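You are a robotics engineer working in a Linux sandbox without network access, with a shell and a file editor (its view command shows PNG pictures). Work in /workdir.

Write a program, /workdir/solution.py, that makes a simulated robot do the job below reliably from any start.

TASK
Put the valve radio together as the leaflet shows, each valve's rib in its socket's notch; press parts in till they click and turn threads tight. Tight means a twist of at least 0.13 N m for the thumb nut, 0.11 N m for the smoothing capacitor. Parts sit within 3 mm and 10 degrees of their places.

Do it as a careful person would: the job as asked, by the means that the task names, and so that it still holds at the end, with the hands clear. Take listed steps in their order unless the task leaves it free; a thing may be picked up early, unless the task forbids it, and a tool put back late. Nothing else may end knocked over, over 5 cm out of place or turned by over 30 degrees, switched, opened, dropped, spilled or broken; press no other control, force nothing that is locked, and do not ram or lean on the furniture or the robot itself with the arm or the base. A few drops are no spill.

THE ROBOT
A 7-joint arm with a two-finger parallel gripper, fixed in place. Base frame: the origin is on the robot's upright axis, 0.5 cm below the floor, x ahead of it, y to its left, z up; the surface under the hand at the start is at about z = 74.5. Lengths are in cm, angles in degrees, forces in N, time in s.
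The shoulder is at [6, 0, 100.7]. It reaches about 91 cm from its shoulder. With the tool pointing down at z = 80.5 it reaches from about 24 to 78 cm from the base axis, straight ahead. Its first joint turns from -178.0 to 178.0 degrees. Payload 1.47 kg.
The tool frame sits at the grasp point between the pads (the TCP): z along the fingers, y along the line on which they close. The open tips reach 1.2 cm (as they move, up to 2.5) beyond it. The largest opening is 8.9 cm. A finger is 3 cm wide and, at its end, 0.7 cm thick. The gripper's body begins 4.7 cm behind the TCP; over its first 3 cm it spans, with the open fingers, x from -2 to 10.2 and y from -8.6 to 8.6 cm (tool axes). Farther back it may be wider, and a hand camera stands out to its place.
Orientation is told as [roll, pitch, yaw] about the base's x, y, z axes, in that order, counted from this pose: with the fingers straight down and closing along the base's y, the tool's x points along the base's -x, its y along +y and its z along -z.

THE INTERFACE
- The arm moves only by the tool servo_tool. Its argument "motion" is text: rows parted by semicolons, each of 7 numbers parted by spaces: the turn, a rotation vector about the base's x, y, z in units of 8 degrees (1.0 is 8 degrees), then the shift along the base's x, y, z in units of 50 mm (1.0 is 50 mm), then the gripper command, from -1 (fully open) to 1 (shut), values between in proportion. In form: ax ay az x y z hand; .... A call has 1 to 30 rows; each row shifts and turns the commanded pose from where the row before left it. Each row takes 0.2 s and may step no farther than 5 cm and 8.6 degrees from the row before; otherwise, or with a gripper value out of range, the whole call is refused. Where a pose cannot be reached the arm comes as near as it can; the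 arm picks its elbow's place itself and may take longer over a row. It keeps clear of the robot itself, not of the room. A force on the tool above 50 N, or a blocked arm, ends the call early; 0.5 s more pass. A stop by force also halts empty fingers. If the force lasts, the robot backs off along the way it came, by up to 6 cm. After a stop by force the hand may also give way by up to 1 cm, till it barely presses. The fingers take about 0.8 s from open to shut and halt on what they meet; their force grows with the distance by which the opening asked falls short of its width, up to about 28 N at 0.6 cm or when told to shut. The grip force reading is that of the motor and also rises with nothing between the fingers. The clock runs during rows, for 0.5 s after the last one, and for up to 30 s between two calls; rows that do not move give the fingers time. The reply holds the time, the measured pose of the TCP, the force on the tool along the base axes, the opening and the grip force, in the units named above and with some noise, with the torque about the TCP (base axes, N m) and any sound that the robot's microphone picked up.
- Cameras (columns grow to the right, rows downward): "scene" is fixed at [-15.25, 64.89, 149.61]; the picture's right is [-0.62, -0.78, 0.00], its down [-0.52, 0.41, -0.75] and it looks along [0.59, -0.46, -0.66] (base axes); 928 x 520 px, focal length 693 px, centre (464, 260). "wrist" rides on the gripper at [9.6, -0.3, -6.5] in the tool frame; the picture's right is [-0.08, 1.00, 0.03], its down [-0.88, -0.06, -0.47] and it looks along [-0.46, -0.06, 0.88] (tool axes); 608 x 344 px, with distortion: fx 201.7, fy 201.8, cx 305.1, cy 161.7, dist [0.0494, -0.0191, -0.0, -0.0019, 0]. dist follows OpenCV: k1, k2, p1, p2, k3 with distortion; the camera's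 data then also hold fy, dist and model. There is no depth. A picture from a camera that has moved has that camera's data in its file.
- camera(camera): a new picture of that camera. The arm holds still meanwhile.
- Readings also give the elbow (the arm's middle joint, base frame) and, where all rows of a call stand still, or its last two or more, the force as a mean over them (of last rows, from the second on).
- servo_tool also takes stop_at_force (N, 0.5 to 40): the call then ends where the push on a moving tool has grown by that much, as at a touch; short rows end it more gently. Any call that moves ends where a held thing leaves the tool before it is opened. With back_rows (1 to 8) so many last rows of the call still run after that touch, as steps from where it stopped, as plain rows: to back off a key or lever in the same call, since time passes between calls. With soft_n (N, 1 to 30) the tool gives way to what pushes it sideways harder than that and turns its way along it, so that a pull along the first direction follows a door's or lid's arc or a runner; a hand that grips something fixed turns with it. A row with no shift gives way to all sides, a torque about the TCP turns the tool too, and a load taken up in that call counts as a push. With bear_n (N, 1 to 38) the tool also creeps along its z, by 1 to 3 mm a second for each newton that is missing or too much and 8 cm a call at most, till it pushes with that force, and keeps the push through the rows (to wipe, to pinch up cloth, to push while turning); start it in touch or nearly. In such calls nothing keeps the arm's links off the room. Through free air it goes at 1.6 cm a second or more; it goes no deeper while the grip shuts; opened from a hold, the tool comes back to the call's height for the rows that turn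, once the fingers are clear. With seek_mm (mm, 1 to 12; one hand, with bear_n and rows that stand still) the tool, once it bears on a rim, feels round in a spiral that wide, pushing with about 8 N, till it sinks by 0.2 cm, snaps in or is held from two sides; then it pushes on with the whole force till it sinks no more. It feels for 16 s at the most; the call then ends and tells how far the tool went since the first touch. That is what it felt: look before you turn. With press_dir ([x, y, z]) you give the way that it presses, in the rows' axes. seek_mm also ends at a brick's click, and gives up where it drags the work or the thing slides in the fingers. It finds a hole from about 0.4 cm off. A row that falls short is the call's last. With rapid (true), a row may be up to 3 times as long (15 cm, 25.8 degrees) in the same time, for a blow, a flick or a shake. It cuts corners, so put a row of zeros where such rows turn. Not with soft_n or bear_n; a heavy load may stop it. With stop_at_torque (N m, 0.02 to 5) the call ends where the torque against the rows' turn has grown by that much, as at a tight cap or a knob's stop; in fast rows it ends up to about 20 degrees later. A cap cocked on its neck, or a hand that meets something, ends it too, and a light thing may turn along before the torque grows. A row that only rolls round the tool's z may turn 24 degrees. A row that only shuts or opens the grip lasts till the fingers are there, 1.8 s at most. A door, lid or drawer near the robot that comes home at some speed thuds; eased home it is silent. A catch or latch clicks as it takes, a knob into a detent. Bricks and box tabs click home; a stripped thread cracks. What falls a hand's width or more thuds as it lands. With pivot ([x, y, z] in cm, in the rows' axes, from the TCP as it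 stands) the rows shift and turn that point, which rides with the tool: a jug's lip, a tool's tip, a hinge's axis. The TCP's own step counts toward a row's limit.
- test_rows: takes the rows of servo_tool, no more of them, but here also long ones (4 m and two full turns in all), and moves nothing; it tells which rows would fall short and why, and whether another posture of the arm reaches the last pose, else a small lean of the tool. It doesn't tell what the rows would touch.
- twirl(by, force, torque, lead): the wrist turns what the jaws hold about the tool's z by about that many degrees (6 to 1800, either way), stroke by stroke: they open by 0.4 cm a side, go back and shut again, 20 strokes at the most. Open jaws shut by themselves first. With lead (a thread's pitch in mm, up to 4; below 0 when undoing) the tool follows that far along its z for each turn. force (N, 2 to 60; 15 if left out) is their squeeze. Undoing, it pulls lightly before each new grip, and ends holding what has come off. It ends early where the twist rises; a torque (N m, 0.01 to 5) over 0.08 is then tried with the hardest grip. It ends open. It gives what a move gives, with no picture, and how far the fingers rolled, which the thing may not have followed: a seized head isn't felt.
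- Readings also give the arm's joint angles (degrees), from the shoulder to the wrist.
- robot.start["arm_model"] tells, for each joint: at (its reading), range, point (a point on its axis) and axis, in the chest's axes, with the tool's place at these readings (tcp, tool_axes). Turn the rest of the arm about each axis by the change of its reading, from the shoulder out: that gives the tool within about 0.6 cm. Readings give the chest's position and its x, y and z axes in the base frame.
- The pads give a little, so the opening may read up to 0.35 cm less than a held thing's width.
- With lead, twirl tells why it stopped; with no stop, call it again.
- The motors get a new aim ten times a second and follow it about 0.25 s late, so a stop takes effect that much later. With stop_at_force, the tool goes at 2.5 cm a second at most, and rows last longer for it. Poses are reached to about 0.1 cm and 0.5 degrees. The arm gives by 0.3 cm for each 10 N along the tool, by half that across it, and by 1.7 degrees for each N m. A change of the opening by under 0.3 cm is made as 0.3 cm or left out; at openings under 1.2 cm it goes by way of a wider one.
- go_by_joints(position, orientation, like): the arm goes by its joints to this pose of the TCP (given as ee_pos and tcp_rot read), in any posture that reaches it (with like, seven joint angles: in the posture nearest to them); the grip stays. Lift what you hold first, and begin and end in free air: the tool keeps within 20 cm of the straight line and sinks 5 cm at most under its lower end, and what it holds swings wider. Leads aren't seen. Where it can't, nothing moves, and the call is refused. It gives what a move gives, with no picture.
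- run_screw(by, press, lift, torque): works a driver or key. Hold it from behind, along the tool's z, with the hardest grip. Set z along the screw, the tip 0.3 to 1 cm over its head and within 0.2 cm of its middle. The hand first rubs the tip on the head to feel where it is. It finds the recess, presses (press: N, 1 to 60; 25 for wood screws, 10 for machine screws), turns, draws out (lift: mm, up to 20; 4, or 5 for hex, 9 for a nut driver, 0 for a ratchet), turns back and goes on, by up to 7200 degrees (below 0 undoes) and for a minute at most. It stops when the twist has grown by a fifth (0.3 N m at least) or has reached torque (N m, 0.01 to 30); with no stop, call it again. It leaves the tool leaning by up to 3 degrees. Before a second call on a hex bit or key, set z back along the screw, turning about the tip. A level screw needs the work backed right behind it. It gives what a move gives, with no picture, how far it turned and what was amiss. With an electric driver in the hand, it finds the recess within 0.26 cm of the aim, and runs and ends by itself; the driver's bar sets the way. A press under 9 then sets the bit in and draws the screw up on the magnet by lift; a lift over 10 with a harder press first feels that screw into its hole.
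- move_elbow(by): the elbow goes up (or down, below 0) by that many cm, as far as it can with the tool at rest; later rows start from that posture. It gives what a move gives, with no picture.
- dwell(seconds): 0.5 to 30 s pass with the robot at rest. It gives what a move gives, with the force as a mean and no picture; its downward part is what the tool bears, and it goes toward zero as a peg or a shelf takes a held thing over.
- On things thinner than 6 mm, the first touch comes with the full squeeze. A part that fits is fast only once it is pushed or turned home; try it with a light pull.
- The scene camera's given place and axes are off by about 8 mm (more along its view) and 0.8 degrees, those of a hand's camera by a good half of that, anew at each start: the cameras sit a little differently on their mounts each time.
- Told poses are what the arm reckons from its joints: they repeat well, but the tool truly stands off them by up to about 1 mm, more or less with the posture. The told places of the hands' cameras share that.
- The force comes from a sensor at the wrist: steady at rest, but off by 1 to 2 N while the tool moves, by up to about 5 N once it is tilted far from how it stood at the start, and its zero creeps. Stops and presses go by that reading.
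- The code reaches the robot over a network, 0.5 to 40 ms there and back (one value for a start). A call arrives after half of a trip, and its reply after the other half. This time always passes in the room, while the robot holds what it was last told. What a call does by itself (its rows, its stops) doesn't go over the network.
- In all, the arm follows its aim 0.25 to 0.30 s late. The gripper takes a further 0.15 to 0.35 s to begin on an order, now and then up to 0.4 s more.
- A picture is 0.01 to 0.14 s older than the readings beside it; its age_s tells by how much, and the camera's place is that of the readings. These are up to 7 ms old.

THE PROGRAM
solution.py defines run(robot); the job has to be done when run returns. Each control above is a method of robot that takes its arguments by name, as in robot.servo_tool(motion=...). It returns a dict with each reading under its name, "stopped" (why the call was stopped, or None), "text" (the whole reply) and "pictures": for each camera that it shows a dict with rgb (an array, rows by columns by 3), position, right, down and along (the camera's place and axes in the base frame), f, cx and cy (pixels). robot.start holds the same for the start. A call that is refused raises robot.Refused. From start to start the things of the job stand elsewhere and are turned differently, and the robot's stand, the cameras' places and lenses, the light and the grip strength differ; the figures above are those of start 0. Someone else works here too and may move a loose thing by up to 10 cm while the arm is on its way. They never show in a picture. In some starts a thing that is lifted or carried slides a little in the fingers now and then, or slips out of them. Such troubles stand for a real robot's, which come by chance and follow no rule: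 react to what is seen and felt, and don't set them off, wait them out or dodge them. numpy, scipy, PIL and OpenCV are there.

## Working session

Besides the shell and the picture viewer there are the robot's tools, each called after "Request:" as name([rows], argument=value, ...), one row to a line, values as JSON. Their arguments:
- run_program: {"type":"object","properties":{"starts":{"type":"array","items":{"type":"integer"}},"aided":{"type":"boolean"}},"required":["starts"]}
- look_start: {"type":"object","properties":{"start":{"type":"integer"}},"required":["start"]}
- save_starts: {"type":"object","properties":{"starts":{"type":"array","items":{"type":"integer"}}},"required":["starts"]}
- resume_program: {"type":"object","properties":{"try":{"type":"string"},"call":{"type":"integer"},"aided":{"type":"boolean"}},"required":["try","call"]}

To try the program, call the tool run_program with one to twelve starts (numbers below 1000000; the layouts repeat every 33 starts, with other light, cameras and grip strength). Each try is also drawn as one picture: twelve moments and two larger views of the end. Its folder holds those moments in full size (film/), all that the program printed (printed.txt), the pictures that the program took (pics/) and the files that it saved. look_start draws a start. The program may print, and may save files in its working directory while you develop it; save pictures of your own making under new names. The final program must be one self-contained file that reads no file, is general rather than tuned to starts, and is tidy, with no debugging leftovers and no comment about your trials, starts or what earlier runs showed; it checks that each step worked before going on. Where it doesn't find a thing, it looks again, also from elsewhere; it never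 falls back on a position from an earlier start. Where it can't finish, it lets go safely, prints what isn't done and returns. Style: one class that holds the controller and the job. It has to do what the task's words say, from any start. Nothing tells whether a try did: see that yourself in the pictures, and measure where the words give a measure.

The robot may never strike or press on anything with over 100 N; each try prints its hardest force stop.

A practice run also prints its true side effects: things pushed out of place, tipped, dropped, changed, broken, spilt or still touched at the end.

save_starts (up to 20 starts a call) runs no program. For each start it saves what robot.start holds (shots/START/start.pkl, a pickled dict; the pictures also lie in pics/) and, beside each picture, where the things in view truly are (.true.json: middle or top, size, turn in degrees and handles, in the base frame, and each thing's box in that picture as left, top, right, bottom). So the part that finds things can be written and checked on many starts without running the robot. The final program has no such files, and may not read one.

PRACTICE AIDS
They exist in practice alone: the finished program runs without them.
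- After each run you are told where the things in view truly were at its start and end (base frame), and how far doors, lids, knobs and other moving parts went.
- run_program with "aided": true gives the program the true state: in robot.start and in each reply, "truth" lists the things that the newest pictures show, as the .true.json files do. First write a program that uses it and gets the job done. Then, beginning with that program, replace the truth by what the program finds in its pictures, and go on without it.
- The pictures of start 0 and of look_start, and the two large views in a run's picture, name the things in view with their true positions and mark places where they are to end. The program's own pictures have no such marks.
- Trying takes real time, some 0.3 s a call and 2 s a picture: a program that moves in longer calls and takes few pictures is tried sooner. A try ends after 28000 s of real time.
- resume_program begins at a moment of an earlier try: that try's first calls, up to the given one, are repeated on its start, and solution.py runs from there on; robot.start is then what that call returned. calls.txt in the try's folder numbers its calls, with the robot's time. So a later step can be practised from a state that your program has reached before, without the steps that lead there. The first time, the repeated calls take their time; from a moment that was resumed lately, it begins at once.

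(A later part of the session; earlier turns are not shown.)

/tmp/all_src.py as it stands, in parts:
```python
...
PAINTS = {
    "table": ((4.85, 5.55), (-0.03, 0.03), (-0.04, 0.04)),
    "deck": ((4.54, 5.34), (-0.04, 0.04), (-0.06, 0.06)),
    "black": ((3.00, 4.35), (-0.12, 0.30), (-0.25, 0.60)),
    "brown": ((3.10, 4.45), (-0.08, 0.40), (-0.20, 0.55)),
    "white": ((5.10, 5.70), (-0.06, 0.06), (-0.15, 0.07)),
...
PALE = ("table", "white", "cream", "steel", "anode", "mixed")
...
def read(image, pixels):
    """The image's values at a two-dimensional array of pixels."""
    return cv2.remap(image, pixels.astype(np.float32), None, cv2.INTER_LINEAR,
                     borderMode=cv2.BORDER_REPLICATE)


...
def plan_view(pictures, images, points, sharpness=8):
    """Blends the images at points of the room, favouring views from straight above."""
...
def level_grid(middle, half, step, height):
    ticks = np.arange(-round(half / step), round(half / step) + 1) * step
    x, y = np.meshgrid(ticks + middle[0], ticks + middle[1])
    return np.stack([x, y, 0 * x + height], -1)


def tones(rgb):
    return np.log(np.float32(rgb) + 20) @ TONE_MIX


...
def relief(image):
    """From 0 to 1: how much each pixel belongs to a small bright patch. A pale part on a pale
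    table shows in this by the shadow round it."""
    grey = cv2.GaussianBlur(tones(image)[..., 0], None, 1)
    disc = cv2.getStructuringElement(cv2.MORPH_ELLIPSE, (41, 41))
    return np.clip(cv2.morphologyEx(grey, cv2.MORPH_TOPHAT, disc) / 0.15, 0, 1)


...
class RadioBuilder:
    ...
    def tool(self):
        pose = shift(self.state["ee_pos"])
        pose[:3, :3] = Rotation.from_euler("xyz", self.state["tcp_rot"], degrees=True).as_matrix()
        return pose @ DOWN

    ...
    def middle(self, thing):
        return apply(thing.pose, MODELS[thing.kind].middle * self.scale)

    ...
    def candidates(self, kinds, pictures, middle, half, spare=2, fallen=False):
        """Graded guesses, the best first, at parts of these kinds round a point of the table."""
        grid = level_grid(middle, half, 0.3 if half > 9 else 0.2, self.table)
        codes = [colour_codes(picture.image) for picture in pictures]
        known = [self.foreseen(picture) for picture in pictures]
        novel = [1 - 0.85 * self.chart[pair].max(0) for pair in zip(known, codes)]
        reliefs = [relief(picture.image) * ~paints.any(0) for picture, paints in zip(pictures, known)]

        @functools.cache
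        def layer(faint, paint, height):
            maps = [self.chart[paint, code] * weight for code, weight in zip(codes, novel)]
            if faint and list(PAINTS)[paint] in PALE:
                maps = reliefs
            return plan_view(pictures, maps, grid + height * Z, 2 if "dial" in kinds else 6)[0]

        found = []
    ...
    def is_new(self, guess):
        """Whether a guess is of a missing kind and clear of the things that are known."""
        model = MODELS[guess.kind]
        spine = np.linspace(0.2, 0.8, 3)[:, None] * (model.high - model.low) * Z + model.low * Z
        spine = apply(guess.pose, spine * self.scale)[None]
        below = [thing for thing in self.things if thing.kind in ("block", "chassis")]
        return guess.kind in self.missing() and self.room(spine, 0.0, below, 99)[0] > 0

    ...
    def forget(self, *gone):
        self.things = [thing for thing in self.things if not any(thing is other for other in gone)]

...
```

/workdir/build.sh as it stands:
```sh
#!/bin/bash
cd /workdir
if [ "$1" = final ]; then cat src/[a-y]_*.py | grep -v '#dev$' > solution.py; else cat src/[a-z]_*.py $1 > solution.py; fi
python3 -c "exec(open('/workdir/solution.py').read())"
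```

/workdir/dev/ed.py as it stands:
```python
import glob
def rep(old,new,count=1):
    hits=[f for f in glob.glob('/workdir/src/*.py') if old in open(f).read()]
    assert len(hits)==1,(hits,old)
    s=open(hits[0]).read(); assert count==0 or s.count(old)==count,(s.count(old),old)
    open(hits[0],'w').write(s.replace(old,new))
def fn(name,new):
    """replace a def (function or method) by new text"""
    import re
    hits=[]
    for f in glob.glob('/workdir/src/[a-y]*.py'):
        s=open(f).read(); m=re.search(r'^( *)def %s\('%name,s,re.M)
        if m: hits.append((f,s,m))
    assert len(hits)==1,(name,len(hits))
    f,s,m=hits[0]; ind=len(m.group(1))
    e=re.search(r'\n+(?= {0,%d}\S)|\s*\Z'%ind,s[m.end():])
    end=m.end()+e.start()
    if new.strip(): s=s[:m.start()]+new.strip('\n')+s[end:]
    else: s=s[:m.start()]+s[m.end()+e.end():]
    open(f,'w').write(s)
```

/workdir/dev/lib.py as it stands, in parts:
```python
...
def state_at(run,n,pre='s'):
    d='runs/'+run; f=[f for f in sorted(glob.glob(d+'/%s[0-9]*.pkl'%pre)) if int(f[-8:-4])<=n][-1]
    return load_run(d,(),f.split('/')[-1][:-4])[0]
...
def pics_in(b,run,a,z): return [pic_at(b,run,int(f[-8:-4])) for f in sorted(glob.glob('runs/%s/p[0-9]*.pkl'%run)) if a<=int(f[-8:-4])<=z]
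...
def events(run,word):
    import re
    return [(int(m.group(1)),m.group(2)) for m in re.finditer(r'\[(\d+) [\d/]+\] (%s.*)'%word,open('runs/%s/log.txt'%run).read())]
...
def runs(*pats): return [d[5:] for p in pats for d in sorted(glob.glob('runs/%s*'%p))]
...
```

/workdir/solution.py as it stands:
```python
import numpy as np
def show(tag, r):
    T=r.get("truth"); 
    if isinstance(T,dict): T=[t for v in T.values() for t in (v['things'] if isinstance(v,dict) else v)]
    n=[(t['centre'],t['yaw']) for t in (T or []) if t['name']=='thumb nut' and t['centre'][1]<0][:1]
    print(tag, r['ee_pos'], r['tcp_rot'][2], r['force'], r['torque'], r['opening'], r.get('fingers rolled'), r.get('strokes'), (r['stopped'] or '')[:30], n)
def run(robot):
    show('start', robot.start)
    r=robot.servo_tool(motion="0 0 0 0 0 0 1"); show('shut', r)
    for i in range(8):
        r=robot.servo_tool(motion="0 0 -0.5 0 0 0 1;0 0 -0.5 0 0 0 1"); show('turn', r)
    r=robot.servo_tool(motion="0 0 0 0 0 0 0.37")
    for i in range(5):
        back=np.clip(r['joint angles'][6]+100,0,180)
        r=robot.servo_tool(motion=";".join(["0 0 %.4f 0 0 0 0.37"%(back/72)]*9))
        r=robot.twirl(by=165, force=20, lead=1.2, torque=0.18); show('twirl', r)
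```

View /workdir/v/m.png

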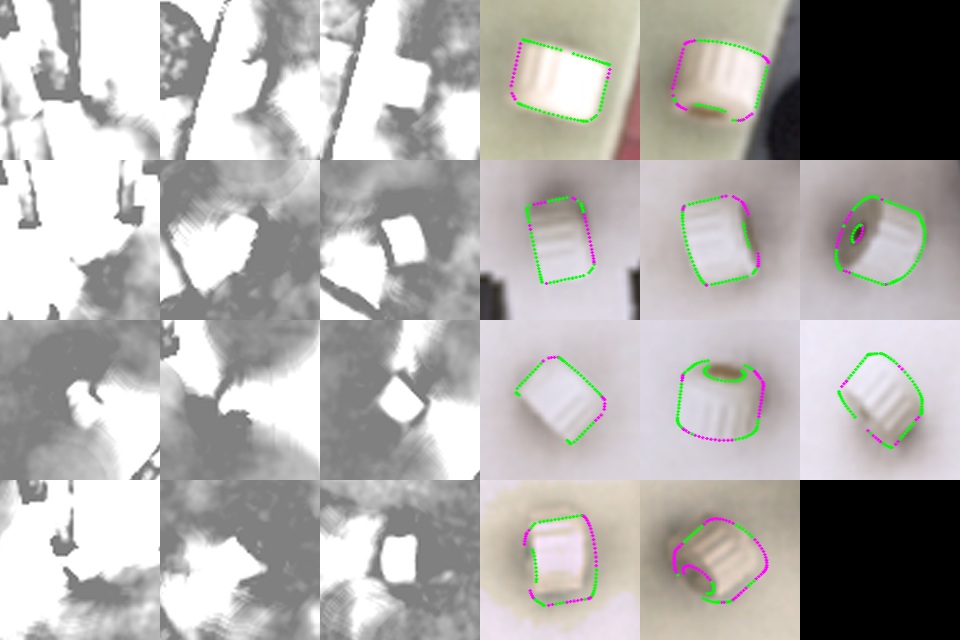

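```bash
cd /workdir && cat > /tmp/e4.py <<'E'
exec(open('/workdir/dev/ed.py').read())
fn('relief','''def relief(plan, step):
    """From 0 to 1: how much each point of a plan view belongs to a small bright patch. A pale part
    on a pale table shows in this by the shadow round it."""
    disc = cv2.getStructuringElement(cv2.MORPH_ELLIPSE, (round(3.3 / step) | 1,) * 2)
    return np.tanh(cv2.morphologyEx(tones(plan)[..., 0], cv2.MORPH_TOPHAT, disc) / 0.15)
''')
rep('''        grid = level_grid(middle, half, 0.3 if half > 9 else 0.2, self.table)
''','''        step = 0.3 if half > 9 else 0.2
        grid = level_grid(middle, half, step, self.table)
''')
rep('''        reliefs = [relief(picture.image) * ~paints.any(0) for picture, paints in zip(pictures, known)]
''','')
rep('''            maps = [self.chart[paint, code] * weight for code, weight in zip(codes, novel)]
            if faint and list(PAINTS)[paint] in PALE:
                maps = reliefs
            return plan_view(pictures, maps, grid + height * Z, 2 if "dial" in kinds else 6)[0]
''','''            def plan(maps):
                return plan_view(pictures, maps, grid + height * Z, 2 if "dial" in kinds else 6)[0]

            if faint and list(PAINTS)[paint] in PALE:
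                bare = plan(np.float32(~paints.any(0)) for paints in known)
                return bare * relief(plan(picture.image for picture in pictures), step)
            return plan(self.chart[paint, code] * weight for code, weight in zip(codes, novel))
''')
E
python3 /tmp/e4.py; python3 dev/refind.py 019,020 knob | sed 's/  */ /g'; cat > /tmp/a.py <<'E'
exec(open('/workdir/dev/lib.py').read()); log=lambda *a:None
for run in runs('019','020'):
  for n,t in events(run,'DROP fuse'):
    b=state_at(run,n+2,'t'); at=np.r_[b.tool[:2,3],b.table]; b.forget(b.held); b.held=None; b.setbacks=1
    P=pics_in(b,run,n,n+24)[1:4]
    C=[c for c in b.candidates(['fuse'],P,at,24,3,True) if b.is_new(c)]
    pl=[e for e in events(run,'look fuse') if e[0]>n]; d=[e[0] for e in events(run,'(?:DONE|GIVE|DROP)') if e[0]>n][0]
    print(run[9:],n,' '.join('s%.2f g%.2f %s,'%(c.score,c.grade,b.middle(c).round(0)) for c in C[:6:2]),'|',[e[1][-22:] for e in pl if e[0]<=d][-1:])
E
python3 /tmp/a.py | sed 's/  */ /g'; python3 dev/looks.py 020 knob | cut -c1-600
```

```text
knob 65:2477 [-18. -7. 1.] 180 (1, 0.69, 0.31, 93)
knob 66:2182 [ 27. -11. 1.] 90 (1, 0.52, 0.34, 91)
knob 68:2219 [-25. -8. 1.] 85 (1, 0.26, 0.27, 178)
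{'knob': 11}
57 1791 s0.25 g0.38 [40. 20. 80.], s0.40 g0.22 [21. 19. 74.], s0.59 g0.12 [50. 35. 75.], | ['] [60.9 -7.24 74.79] ']
59 1585 s0.43 g0.39 [44. 9. 80.], s0.58 g0.27 [59. 12. 75.], s0.56 g0.20 [ 58. -11. 75.], | ['] [24.42 43.26 75.04] ']
60 1543 s0.43 g0.39 [47. 9. 80.], s0.45 g0.21 [ 71. -14. 75.], s0.45 g0.19 [ 50. -11. 75.], | ['] [22.87 39.94 75.09] ']
61 1901 s0.56 g0.35 [34. 8. 80.], s0.44 g0.27 [ 33. -16. 75.], s0.48 g0.13 [ 41. -16. 75.], | [' 45.97 -28.78 75.05] ']
62 1722 s0.53 g0.35 [33. -7. 79.], s0.42 g0.24 [ 23. -18. 73.], s0.35 g0.22 [ 22. -26. 74.], | [' 31.55 -41.56 73.88] ']
63 1474 s0.50 g0.35 [31. -4. 80.], s0.44 g0.30 [ 19. -24. 75.], s0.41 g0.31 [ 20. -21. 77.], | [' 37.2 -38.9 74.76] ']
64 1391 s0.48 g0.20 [ 37. -16. 75.], s0.51 g0.18 [41. -5. 75.], s0.51 g0.16 [45. -5. 75.], | ['] [24.69 -1.92 74.94] ']
65 1446 s0.65 g0.33 [ 39. -10. 75.], s0.63 g0.19 [33. 14. 75.], s0.43 g0.25 [ 42. -26. 77.], | ['] [39.53 -9.63 75.03] ']
66 1359 s0.45 g0.37 [34. -7. 75.], s0.52 g0.20 [ 22. -31. 75.], s0.69 g0.11 [50. -6. 75.], | ['] [33.58 -7.4 74.95] ']
67 1512 s0.55 g0.35 [ 55. -41. 75.], s0.40 g0.40 [ 51. -15. 75.], s0.60 g0.22 [ 71. -37. 75.], | [' 51.14 -15.19 74.9 ] ']
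68 1349 s0.59 g0.36 [ 30. -18. 76.], s0.53 g0.24 [ 35. -28. 74.], s0.45 g0.23 [ 47. -36. 74.], | [' 29.75 -18.34 75.9 ] ']
68 1389 s0.45 g0.29 [ 27. -23. 74.], s0.45 g0.28 [27. 3. 74.], s0.48 g0.21 [ 29. -30. 74.], | ['] [48.68 -2.26 78.56] ']
70 1424 s0.61 g0.33 [ 29. -12. 75.], s0.53 g0.26 [ 53. -11. 75.], s0.48 g0.21 [ 49. -11. 75.], | [' 28.76 -11.28 75.49] ']
70 1460 s0.57 g0.30 [ 28. -11. 76.], s0.51 g0.29 [ 53. -11. 75.], s0.41 g0.32 [ 27. -34. 75.], | [' 28.81 -11.4 75.29] ']
70 1496 s0.56 g0.30 [ 29. -12. 75.], s0.50 g0.27 [ 53. -11. 75.], s0.47 g0.25 [ 50. -11. 75.], | [' 28.8 -11.37 75.3 ] ']multiprocessing.pool.RemoteTraceback: 
"""
Traceback (most recent call last):
  File "/workdir/dev/looks.py", line 17, in one
    for b,n,kind,P,T in cases(run,sys.argv[2].split(',')):
                        ~~~~~^^^^^^^^^^^^^^^^^^^^^^^^^^^^
  File "/workdir/dev/looks.py", line 4, in cases
    b=state_at(run,200)
  File "<string>", line 63, in state_at
IndexError: list index out of range
"""

The above exception was the direct cause of the following exception:

Traceback (most recent call last):
  File "/workdir/dev/looks.py", line 25, in <module>
    with Pool(2) as p: R=sum(p.map(one,runs(*sys.argv[1].split(',')),1),[])
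                             ~~~~~^^^^^^^^^^^^^^^^^^^^^^^^^^^^^^^^^^^^^
IndexError: list index out of range
```

```bash
cd /workdir && ./build.sh && wc -l solution.py src/*.py && ls runs | tail -30
```

```text
  2116 solution.py
    96 src/a_geometry.py
   232 src/b_models.py
   201 src/c_vision.py
   186 src/d_find.py
   122 src/e_arm.py
   317 src/f_motion.py
    84 src/g_survey.py
   182 src/h_parts.py
   368 src/i_handle.py
   273 src/y_job.py
    55 src/z_dev.py
  4232 total
017_start55
017_start56
018_start56
019_start57
019_start58
019_start59
019_start60
019_start61
019_start62
019_start63
019_start64
020_start65
020_start66
020_start67
020_start68
020_start69
020_start70
026_start113
026_start116
026_start122
026_start123
026_start131
026_start141
026_start148
026_start153
026_start160
026_start189
026_start197
026_start69
027_start153
```

```bash
cd /workdir && cat src/a_geometry.py src/b_models.py
```

```text
"""Assembles the valve radio in the order of its leaflet.

Things are found by matching simple solid models to the hand camera's pictures.
A part that lies on its side is stood up first, then taken from above and mounted.
Lengths are in cm, angles in degrees, poses are 4 x 4 matrices in the base frame.
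"""
import collections
import functools
import itertools
from types import SimpleNamespace as Record

import cv2
import numpy as np
from scipy import ndimage
from scipy.spatial.transform import Rotation

# ---------------------------------------------------------------- geometry

X, Y, Z = np.eye(3)
DOWN = np.diag([-1.0, 1.0, -1.0, 1.0])
inv = np.linalg.inv


def norm(v):
    return np.linalg.norm(v, axis=-1)


def unit(v):
    v = np.asarray(v, float)
    return v / np.maximum(norm(v), 1e-12)[..., None]


def wrap(angle):
    return (angle + 180) % 360 - 180


def heading(v):
    return np.degrees(np.arctan2(v[..., 1], v[..., 0]))


def lean(v):
    """The angle between a unit vector and the upright."""
    return np.degrees(np.arccos(np.clip(v[..., 2], -1, 1)))


def shift(v):
    v = np.asarray(v, float)
    pose = np.tile(np.eye(4), v.shape[:-1] + (1, 1))
    pose[..., :3, 3] = v
    return pose


def turn(axis, angle=1.0):
    """The rotation(s) by the rotation vector axis * angle."""
    vec = np.asarray(axis, float) * np.asarray(angle, float)[..., None]
    pose = shift(0 * vec)
    matrices = Rotation.from_rotvec(vec.reshape(-1, 3), degrees=True).as_matrix()
    pose[..., :3, :3] = matrices.reshape(vec.shape + (3,))
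    return pose


def grow(scale):
    return np.diag([scale, scale, scale, 1.0])


def apply(pose, points):
    return np.asarray(points) @ pose[:3, :3].T + pose[:3, 3]


def distance(a, b):
    return norm((a - b)[..., :3, 3])


def turn_between(a, b):
    """The rotation vector(s), in base axes, from pose a to pose b."""
    change = b[..., :3, :3] @ np.swapaxes(a[..., :3, :3], -1, -2)
    return Rotation.from_matrix(change).as_rotvec(degrees=True)


def turned(pose, axis, angle=1.0, about=None):
    """The pose turned round a base axis through a point (its own origin by default)."""
    about = pose[..., :3, 3] if about is None else np.asarray(about)
    return shift(about) @ turn(axis, angle) @ shift(-about) @ pose


def blend(a, b, share):
    share = np.asarray(share, float)
    way = (b[..., :3, 3] - a[..., :3, 3]) * share[..., None]
    return shift(way) @ turned(a, turn_between(a, b), share)


def combos(*choices):
    """All combinations of the choices, as one array per choice."""
    return np.array(list(itertools.product(*choices)), float).T


# ---------------------------------------------------------------- models of the kit

# A colour's tones are logarithms: of its brightness, of red to green, and of yellow to blue.
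TONE_MIX = np.float32([[1 / 3, 1, 0.5], [1 / 3, -1, 0.5], [1 / 3, 0, -1]])
# The range of each material's tones under white light. "mixed" marks what has no telling colour.
PAINTS = {
    "table": ((4.85, 5.55), (-0.03, 0.03), (-0.04, 0.04)),
    "deck": ((4.54, 5.34), (-0.04, 0.04), (-0.06, 0.06)),
    "black": ((3.00, 4.35), (-0.12, 0.30), (-0.25, 0.60)),
    "brown": ((3.10, 4.45), (-0.08, 0.40), (-0.20, 0.55)),
    "white": ((5.10, 5.70), (-0.06, 0.06), (-0.15, 0.07)),
    "slate": ((4.50, 5.20), (-0.08, 0.04), (-0.20, 0.00)),
    "grey": ((4.10, 5.10), (-0.10, 0.06), (-0.22, 0.03)),
    "red": ((3.65, 5.05), (0.50, 1.80), (0.05, 1.50)),
    "gold": ((4.00, 5.35), (0.03, 0.40), (0.42, 2.10)),
    "brass": ((4.00, 5.60), (-0.02, 0.38), (0.30, 1.90)),
    "gilt": ((4.00, 5.90), (-0.06, 0.38), (0.16, 1.70)),
    "bore": ((3.00, 4.60), (-0.10, 0.60), (-0.10, 1.40)),
    "copper": ((3.85, 5.45), (0.22, 0.85), (0.33, 2.10)),
    "blue": ((3.75, 5.40), (-1.00, -0.06), (-1.50, -0.22)),
    "green": ((3.50, 5.10), (-1.00, -0.10), (-0.15, 0.55)),
    "cream": ((5.05, 5.70), (-0.04, 0.09), (-0.03, 0.24)),
    "steel": ((4.75, 5.70), (-0.05, 0.05), (-0.15, 0.07)),
    "glass": ((4.50, 5.40), (-0.05, 0.05), (-0.08, 0.08)),
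    "anode": ((4.10, 4.90), (-0.06, 0.06), (-0.12, 0.08)),
    "shade": ((3.00, 4.75), (-0.10, 0.12), (-0.20, 0.20)),
    "wood": ((4.55, 5.35), (0.05, 0.32), (0.17, 0.58)),
    "mixed": ((3.00, 5.60), (-1.00, 1.00), (-1.00, 1.00)),
}
PAINT = {name: number for number, name in enumerate(PAINTS)}
PALE = ("table", "white", "cream", "steel", "anode", "mixed")
RANGES = np.float32(list(PAINTS.values()))
COLOURS = np.exp(RANGES.mean(2) @ inv(TONE_MIX)) - 20


def lathe(paint, *profile, at=(0, 0)):
    """A surface of revolution through points (radius, height)."""
    return [("cone", PAINT[paint], (*at, *a, *b)) for a, b in zip(profile, profile[1:])]


def rod(paint, radius, low, high, at=(0, 0)):
    return lathe(paint, (0, low), (radius, low), (radius, high), (0, high), at=at)


def spot(paint, radius, height, at=(0, 0)):
    return lathe(paint, (radius, height + 0.015), (0, height + 0.015), at=at)


def brick(paint, length, width, low, high, at=(0, 0)):
    return [("box", PAINT[paint], (*at, (low + high) / 2, length / 2, width / 2, (high - low) / 2))]


def solid(pieces, spacing=0.2):
    """A model made of pieces, with sample points and tangents along its creases."""
    model = Record(spacing=spacing)
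    for form in ("cone", "box"):
        chosen = [piece for piece in pieces if piece[0] == form]
        setattr(model, form, np.array([piece[2] for piece in chosen], float).reshape(-1, 6))
        setattr(model, form + "_paint", np.array([piece[1] for piece in chosen], int))
    points, tangents = [], []
    rims = np.concatenate([model.cone[:, :4], model.cone[:, [0, 1, 4, 5]]])
    for x, y, radius, z in np.unique(rims[rims[:, 2] > 0], axis=0):
        spin = turn(Z, np.linspace(0, 360, int(6.3 * radius / spacing) + 4, endpoint=False))
        points.append(spin[:, :3, 0] * radius + (x, y, z))
        tangents.append(spin[:, :3, 1])
    for box, axis, u, v in itertools.product(model.box, range(3), (-1, 1), (-1, 1)):
        along = np.linspace(-1, 1, int(2 * box[3 + axis] / spacing) + 2)[1:-1]
        corner = np.roll(np.c_[along, 0 * along + u, 0 * along + v], axis, 1)
        points.append(box[:3] + corner * box[3:])
        tangents.append(0 * corner + np.eye(3)[axis])
    model.points, model.tangents = np.concatenate(points), np.concatenate(tangents)
    model.low, model.high = model.points.min(0), model.points.max(0)
    model.middle, model.length = (model.low + model.high) / 2, model.high[2] - model.low[2]
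    model.cone[model.cone[:, 3] == model.cone[:, 5], 5] += 0.005
    return model


DECK = 4.0
SOCKETS = [("grey", (-14.6, 6.8)), ("grey", (-8.2, 6.8)), ("red", (-1.8, 6.8)),
           ("gold", (4.6, 6.8)), ("clear", (13.4, 0.0))]
FRAMES = [(-11.4, 0.5), (-5.0, 0.5)]
BOSS, SELECTOR, FUSE_CLIP = (1.4, 0.5), (7.0, 0.5), (13.5, -6.6)
POSTS = [(-15.6, -6.2), (7.6, -6.2)]
SPINDLES = [(-10.8, -6.2), (2.8, -6.2)]
LAMPS = [(-6.2, -6.2), (-1.8, -6.2)]
TRANSFORMER, DIAL = (13.8, 6.8), (-4.0, -6.2)
BLOCK_TOP, REST_TOP = 1.5, 1.27
BLOCK_HOLES = {"capacitor": (6.0, 2.2), "plug": (-0.2, -2.2)}


def chassis_model():
    pieces = brick("deck", 36, 20, 0, DECK)
    pieces += brick("black", 5.96, 3.34, DECK, 9.37, TRANSFORMER)
    pieces += brick("black", 3.4, 5.15, 5.05, 8.35, TRANSFORMER)
    for kind, (x, y) in SOCKETS:
        pieces += spot({"grey": "slate", "clear": "black"}.get(kind, kind), 2.4, DECK, (x, y))
        pieces += lathe("brown", (1.68, DECK), (1.68, 5.16), (1.33, 5.1), (1.3, DECK), at=(x, y))
        pieces += brick("white", 0.47, 1.42, DECK, DECK + 0.03, (x, y - 2.39))
    for x, y in FRAMES:
        for side in (-1.275, 1.275):
            pieces += brick("brown", 3, 0.45, DECK, 4.82, (x, y + side))
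            pieces += brick("brown", 0.45, 3, DECK, 4.82, (x + side, y))
    pieces += lathe("brown", (1.3, DECK), (1.3, 4.97), (0.84, 4.9), (0.85, DECK), at=BOSS)
    pieces += rod("brown", 1.38, DECK, 4.9, SELECTOR)
    pieces += brick("brown", 4.8, 1.8, DECK, 4.33, FUSE_CLIP)
    for side in (-1, 1):
        x, y = FUSE_CLIP
        pieces += brick("brass", 0.6, 1.2, 4.33, 4.8, (x + 1.38 * side, y))
        pieces += brick("brass", 0.22, 0.8, 4.33, 5.23, (x + 2.09 * side, y))
        for end in (-1.38, 1.38):
            pieces += brick("brass", 0.6, 0.26, 4.33, 5.25, (x + end, y + 0.71 * side))
    for post, spindle, lamp in zip(POSTS, SPINDLES, LAMPS):
        pieces += rod("brass", 0.585, DECK, 7.4, post) + rod("steel", 0.23, 7.4, 8.8, post)
        pieces += rod("steel", 1.1, DECK, 5.4, spindle) + rod("brass", 0.3, 5.4, 9.3, spindle)
        pieces += rod("brass", 0.59, DECK, 5, lamp) + rod("white", 0.63, 5.1, 6.15, lamp)
    return solid(pieces, 0.55)


def valve_model(paint, length, *bulb):
    pieces = rod("black", 1.2, 0, 2.2) + lathe(paint, (1.2, 2.2), *bulb, (0.02, length))
    if paint == "glass":
        pieces += spot("anode", 1.19, 2.2) + rod("mixed", 0.45, 2.2, 3.6)
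        pieces += rod("anode", 0.76, 3.6, 6.3) + rod("mixed", 1.05, 6.3, 6.4)
    return solid(pieces)


def block_model():
    pieces = brick("wood", 17, 9.6, 0, BLOCK_TOP)
    pieces += spot("brown", 0.87, BLOCK_TOP, BLOCK_HOLES["capacitor"])
    pieces += spot("brown", 1.0, BLOCK_TOP, BLOCK_HOLES["plug"])
    for side in (-1.2, 1.2):
        pieces += brick("wood", 3.0, 0.6, BLOCK_TOP, 1.95, (-6.5, side))
    return solid(pieces, 0.4)


def dial_model():
    pieces = brick("brown", 26, 4.8, 0, 0.5) + brick("mixed", 12, 3.8, 0.4, 0.51)
    for x, _ in POSTS + SPINDLES:
        pieces += spot("black", 0.36, 0.5, (x - DIAL[0], 0))
    return solid(pieces, 0.4)


MODELS = {
    "block": block_model(),
    "dial": dial_model(),
    "rest": solid(brick("wood", 14.2, 1.2, 0, 0.3) + brick("wood", 1.3, 6, 0, REST_TOP, (-7.7, 0))
                  + brick("wood", 1.3, 6, 0, REST_TOP, (7.7, 0)), 0.4),
    "chassis": chassis_model(),
    "leaflet": solid(brick("white", 30, 37, -1, 0.4, (0, 18.5)), 2),
    "wall": solid(brick("white", 300, 20, 0, 150, (0, 58)), 50),
    "grey": valve_model("grey", 5.8, (1.28, 3.1), (1.33, 4.5), (1.1, 5.2), (0.55, 5.7)),
    "red": valve_model("red", 6.8, (1.46, 3.1), (1.5, 5.5), (1.09, 6.43), (0.45, 6.77)),
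    "gold": valve_model("gold", 7.6, (1.6, 3.27), (1.65, 6.3), (1.29, 7.15), (0.5, 7.55)),
    "clear": valve_model("glass", 8.6, (1.7, 4.2), (1.8, 5.6), (1.25, 7.8), (0.8, 8.4)),
    "rib": solid(rod("black", 1.2, 0, 2.2) + brick("white", 0.4, 0.4, 0.02, 2.18, (0, -1.39))
                 + lathe("mixed", (1.2, 2.2), (1.65, 3.3), (1.65, 6), (0, 6)), 0.12),
    "shield": solid(rod("steel", 1.88, 0, 6.6) + spot("black", 0.89, 6.6)
                    + spot("shade", 1.7, -0.04)),
    "can": solid(brick("brown", 2, 2, 0, 0.8) + brick("copper", 2.94, 2.7, 0.82, 6.03)
                 + brick("copper", 2.7, 2.94, 0.82, 6.03) + spot("anode", 0.36, 6.03)),
    "capacitor": solid(rod("steel", 0.8, 0, 0.9) + spot("steel", 1.2, 6.7)
                       + lathe("blue", (0, 0.9), (1.4, 0.9), (1.4, 6.5), (1.2, 6.7))),
    "plug": solid(rod("brass", 0.19, 0, 0.85, (-0.75, 0)) + rod("brass", 0.19, 0, 0.85, (0.75, 0))
                  + rod("green", 1.3, 0.85, 1.75) + brick("green", 2.15, 1.12, 1.75, 3.2), 0.15),
    "fuse": solid(rod("steel", 0.5, -1.85, -1) + lathe("white", (0.48, -1), (0.48, 1))
                  + rod("steel", 0.5, 1, 1.85), 0.15),
    "nut": solid(rod("gilt", 0.98, 0, 1.2) + spot("bore", 0.23, 1.2) + spot("bore", 0.23, -0.04),
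                 0.12),
    "knob": solid(lathe("cream", (0, 0), (1.4, 0), (1.4, 1.6), (1.15, 1.9), (0, 1.9))
                  + spot("gilt", 0.7, 1.9) + spot("bore", 0.33, -0.04), 0.15),
}
VALVES = ("grey", "red", "gold", "clear")
# The leaflet's steps: a part's kind, and its place on the chassis.
STEPS = ([(kind, (*at, DECK)) for kind, at in SOCKETS]
         + [("shield", (*at, DECK)) for kind, at in SOCKETS if kind == "grey"]
         + [("can", (*at, 4.06)) for at in FRAMES]
         + [("capacitor", (*BOSS, 4.1)), ("fuse", (*FUSE_CLIP, 5.3)), ("plug", (*SELECTOR, 4.15))]
         + [("dial", (*DIAL, 7.4))] + [("nut", (*at, 7.9)) for at in POSTS]
         + [("knob", (*at, 8.1)) for at in SPINDLES])
KIT = ["block"] + [kind for kind, _ in STEPS]
LARGE = ("block", "dial", "rest")
# The ways in which a part can rest, other than upright: its tilt and its roll about its own axis.
LYING = {"grey": [(89, 0)], "red": [(87, 0)], "gold": [(89, 0)], "clear": [(84, 0)],
         "can": [(90, 0)], "capacitor": [(90, 0), (180, 0)], "fuse": [(90, 0)],
         "plug": [(95, 0), (95, 45), (95, 90), (95, 135), (117, 0), (34, 0)]}
FALLEN = {"shield": [(90, 0), (180, 0)], "knob": [(90, 0), (180, 0)], "nut": [(90, 0)],
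          "can": [(180, 0)]}
LEAST_GRADE = {"fuse": 0.2, "clear": 0.28, "knob": 0.28}
# How each part is handled: its width between the pads, the height on it of a grip from the side,
# the height of the finger tips in a grip from above, how deep it goes into its seat, how much of
# that may be left for pressing or turning, and the least turn after which it fits its seat again.
Form = collections.namedtuple("Form", "width side tips entry firm repeat")
HANDLING = {
    "grey": Form(2.65, 3.9, 3.0, 1.16, 0.6, 360),
    "red": Form(3.0, 4.5, 3.6, 1.16, 0.6, 360),
    "gold": Form(3.3, 5.0, 4.3, 1.16, 0.6, 360),
    "clear": Form(3.6, 5.2, 4.6, 1.16, 0.6, 360),
    "shield": Form(3.77, 5.0, 4.4, 5.8, 0.6, 20),
    "can": Form(3.0, 4.4, 4.0, 0.76, 0.36, 90),
    "capacitor": Form(2.8, 5.0, 4.7, 0.87, 0.75, 20),
    "fuse": Form(1.0, 0.0, -0.05, 0.6, 0.8, 180),
    "plug": Form(2.6, 1.3, 1.95, 0.75, 0.45, 180),
    "dial": Form(4.8, 0.25, -0.3, 1.9, 0.6, 360),
    "nut": Form(1.87, 0.7, 0.25, 0.9, 0.65, 20),
    "knob": Form(2.8, 1.0, 0.4, 1.2, 0.65, 20),
}
CLICKING = (*VALVES, "can", "fuse", "plug", "knob")
# From ample to scant: how much wider than a part the fingers open, and the room left round them.
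MARGINS = [(1.4, 0.4), (1.0, 0.25), (0.7, 0.1), (0.6, -0.1), (0.6, -0.35)]
TIGHT = {"nut": 0.13, "capacitor": 0.11}


def resting(kind, tilt=0, roll=0):
    """A part's pose at rest, with its middle over the origin."""
    model, pose = MODELS[kind], turn(X, tilt) @ turn(Z, roll)
    return shift([*-apply(pose, model.middle)[:2], -apply(pose, model.points)[:, 2].min()]) @ pose



def stances(kind, ground, fallen):
    """The poses in which a part may be found on a ground, each with its odds."""
    usual = [(0, 0)] * (kind != "fuse") + LYING.get(kind, [])
    for tilt, roll in usual + FALLEN.get(kind, []) * fallen:
        lifts = [0.0]
        if kind == "dial":
            lifts = [0.0, REST_TOP, 3.5] if fallen else [REST_TOP]
        elif ground == "wood":
            lifts = [0.4 * (kind == "fuse") - 0.85 * (tilt == 0 and kind in BLOCK_HOLES)]
        for lift in lifts:
            yield shift(lift * Z) @ resting(kind, tilt, roll), 1 if (tilt, roll) in usual else 0.8
```

```bash
cd /workdir && cat src/z_dev.py && cat dev/sum.py && cat build.sh && df -h . | tail -1
```

```text
import pickle as _pk, time as _tm
_T0 = _tm.time(); _LOG = [None]; _B = [None]; _N = [0]
np.set_printoptions(precision=2, suppress=True, linewidth=200)
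def log(*a):
    if _LOG[0] is None: print(*[round(float(x), 2) if isinstance(x, (float, np.floating)) else x for x in a]); return
    print("[%d %.0f/%.0f]" % (_N[0], _B[0].state["t"], _tm.time() - _T0), *[round(float(x), 2) if isinstance(x, (float, np.floating)) else x for x in a], file=_LOG[0], flush=True)
def keep(name, pictures):
    if _LOG[0]: _pk.dump([Record(rgb=p.rgb, told=p.told, hand=p.hand) for p in pictures], open(name + ".pkl", "wb"))
def keep_state(b, name="state"):
    class P(_pk.Pickler):
        def reducer_override(s, o):
            if isinstance(o, Record) and hasattr(o, "kind"): return Record, (), {k: v for k, v in o.__dict__.items() if k not in ("fit", "pictures")}
            return NotImplemented
    if _LOG[0]:
        with open(name + ".pkl", "wb") as f: P(f).dump({k: v for k, v in b.__dict__.items() if k not in ("robot", "chart", "overview")})
class _Spy:
    def __init__(s, r): s._r = r; s.start = r.start; s.Refused = r.Refused
    def __getattr__(s, n):
        def call(**k):
            _N[0] += 1
            try: r = getattr(s._r, n)(**k)
            except s.Refused as e:
                _N[0] -= 1; log("REFUSED", n, _B[0].joints, np.array(k.get("like", 0)), str(e)[:60]); raise
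            if "ee_pos" in r:
                extra = {a: b for a, b in r.items() if a not in _PLAIN and b is not None and not a.startswith(("stopped in", "stops so"))}
                opts = {a: b for a, b in k.items() if a not in ("motion", "position", "orientation", "like", "stop_at_force")}
                if "by as much as was asked" in str(extra.get("stopped")): del extra["stopped"]
                if extra or opts:
                    log("  >", n[:5], opts, "z %.2f F" % r["ee_pos"][2], np.round(r["force"], 1), "T", np.round(r["torque"], 2), "open %.2f" % r["opening"], extra)
                print(_N[0], n, k, "\n", r["text"], file=_TXT[0], flush=True)
            if n == "camera":
                w = r["pictures"][k["camera"]]; _pk.dump(dict(rgb=w["rgb"], told=_B[0].camera_pose(w), opening=_B[0].state["opening"], things=[Record(kind=t.kind, pose=t.pose) for t in _B[0].things], held=_B[0].held and (_B[0].held.kind, _B[0].held.grip)), open("p%04d.pkl" % _N[0], "wb"))
            if "truth" in r: _TRUTH[0] = r["truth"]; print(_N[0], r["truth"], file=_TXT[1], flush=True)
            return r
        return call
def run(robot):
    _LOG[0] = open("log.txt", "w"); _TXT[:] = open("replies.txt", "w"), open("truth.txt", "w"); _B[0] = b = RadioBuilder(_Spy(robot))
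    try: b.build()
    except Exception:
        import traceback; log("CRASH", traceback.format_exc()); print("CRASH")
    log("end"); print("real %.0f cpu %.0f" % (_tm.time() - _T0, _tm.process_time()))
def keep_look(b, guess, pictures, c):
    log("look", guess.kind, [(round(float(getattr(c, "score", -1)), 2), round(float(c.grade), 2), int(lean(c.pose[:3, 2])))], b.middle(c), c.pose[2, :3] if guess.kind == "plug" else "")
    keep_fit("look", c)
_TXT = []; _TRUTH = [None]
_PLAIN = ("t", "ee_pos", "tcp_rot", "force", "torque", "opening", "grasp_force", "joint angles", "elbow", "chest position", "chest axes", "text", "pictures", "truth", "joints allow a turn about the tool's z of", "mean force")
def _gam(im, g=0.7): return (255*(np.clip(im, 0, 255)/255.)**g).astype(np.uint8)
def keep_fit(name, seen):
    if not _LOG[0] or not hasattr(seen, "fit") or not seen.fit.views: return
    p, e = seen.fit.views[0]; px = project(p.lens, apply(inv(p.pose) @ seen.pose @ grow(_B[0].scale), e.points))
    c = (px.min(0) + px.max(0)) / 2; h = max((px.max(0) - px.min(0)).max() / 2 + 14, 25); sc = 150 / h
    M = np.array([[sc, 0, 150 - c[0] * sc], [0, sc, 150 - c[1] * sc]]); im = cv2.warpAffine(_gam(p.image), M, (300, 300), flags=cv2.INTER_CUBIC)
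    for a, b, w, n in zip(px, e.found, e.weight, e.across):
        cv2.circle(im, tuple(np.round((M @ [*a, 1]) * 4).astype(int)), 3, (0, 255, 0) if w > 0.3 and abs((a - b) @ n) < 1 else (255, 0, 255), -1, cv2.LINE_AA, 2)
    cv2.imwrite("f%04d_%s_%s.jpg" % (_N[0], name, seen.kind), im[..., ::-1])
import sys,re,glob
for pat in sys.argv[1:]:
  for d in sorted(glob.glob('/workdir/runs/%s*'%pat)):
    out=[];done=[]
    for l in open(d+'/log.txt'):
        m=re.match(r'\[(\d+) [\d/]+\] (.*)',l)
        if not m: continue
        n,t=m.groups()
        if t.startswith('TROUBLE dropped'): pass
        elif t.startswith('TROUBLE'):
            msg,tb=t[8:].rsplit(' [(',1); fs=re.findall(r"'(\w+)'",tb)
            msg=re.sub(r'a move was stopped: (stopped in row \d+: )?|; the commanded.*','',msg)
            out.append('%s %s <%s>'%(n,msg[:70],'/'.join([f for f in fs if f not in('mount','glide','make_ready')][-3:])))
        elif t.startswith(('SLID','NO RIB','CRASH','forget','REFUSED','POSTURE','GIVE')): out.append(n+' '+t[:7 if t[0] in 'RPC' else 60 if t[0]=='G' else 24].strip())
        elif t.startswith('missing') and t!='missing []': out.append(t)
        elif t.startswith('DONE'):
            _,k,ok,left=t.split()[:4]; done.append(k[:3]+('' if ok=='True' or k in('shield','dial') else '!')+'%d'%round(float(left)*100))
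    print('==',d.split('/')[-1],' '.join(done)); 
    if out: print('   '+' | '.join(out))
#!/bin/bash
cd /workdir
if [ "$1" = final ]; then cat src/[a-y]_*.py | grep -v '#dev$' > solution.py; else cat src/[a-z]_*.py $1 > solution.py; fi
python3 -c "exec(open('/workdir/solution.py').read())"
/dev/vda        252G   32G   50G  39% /
```

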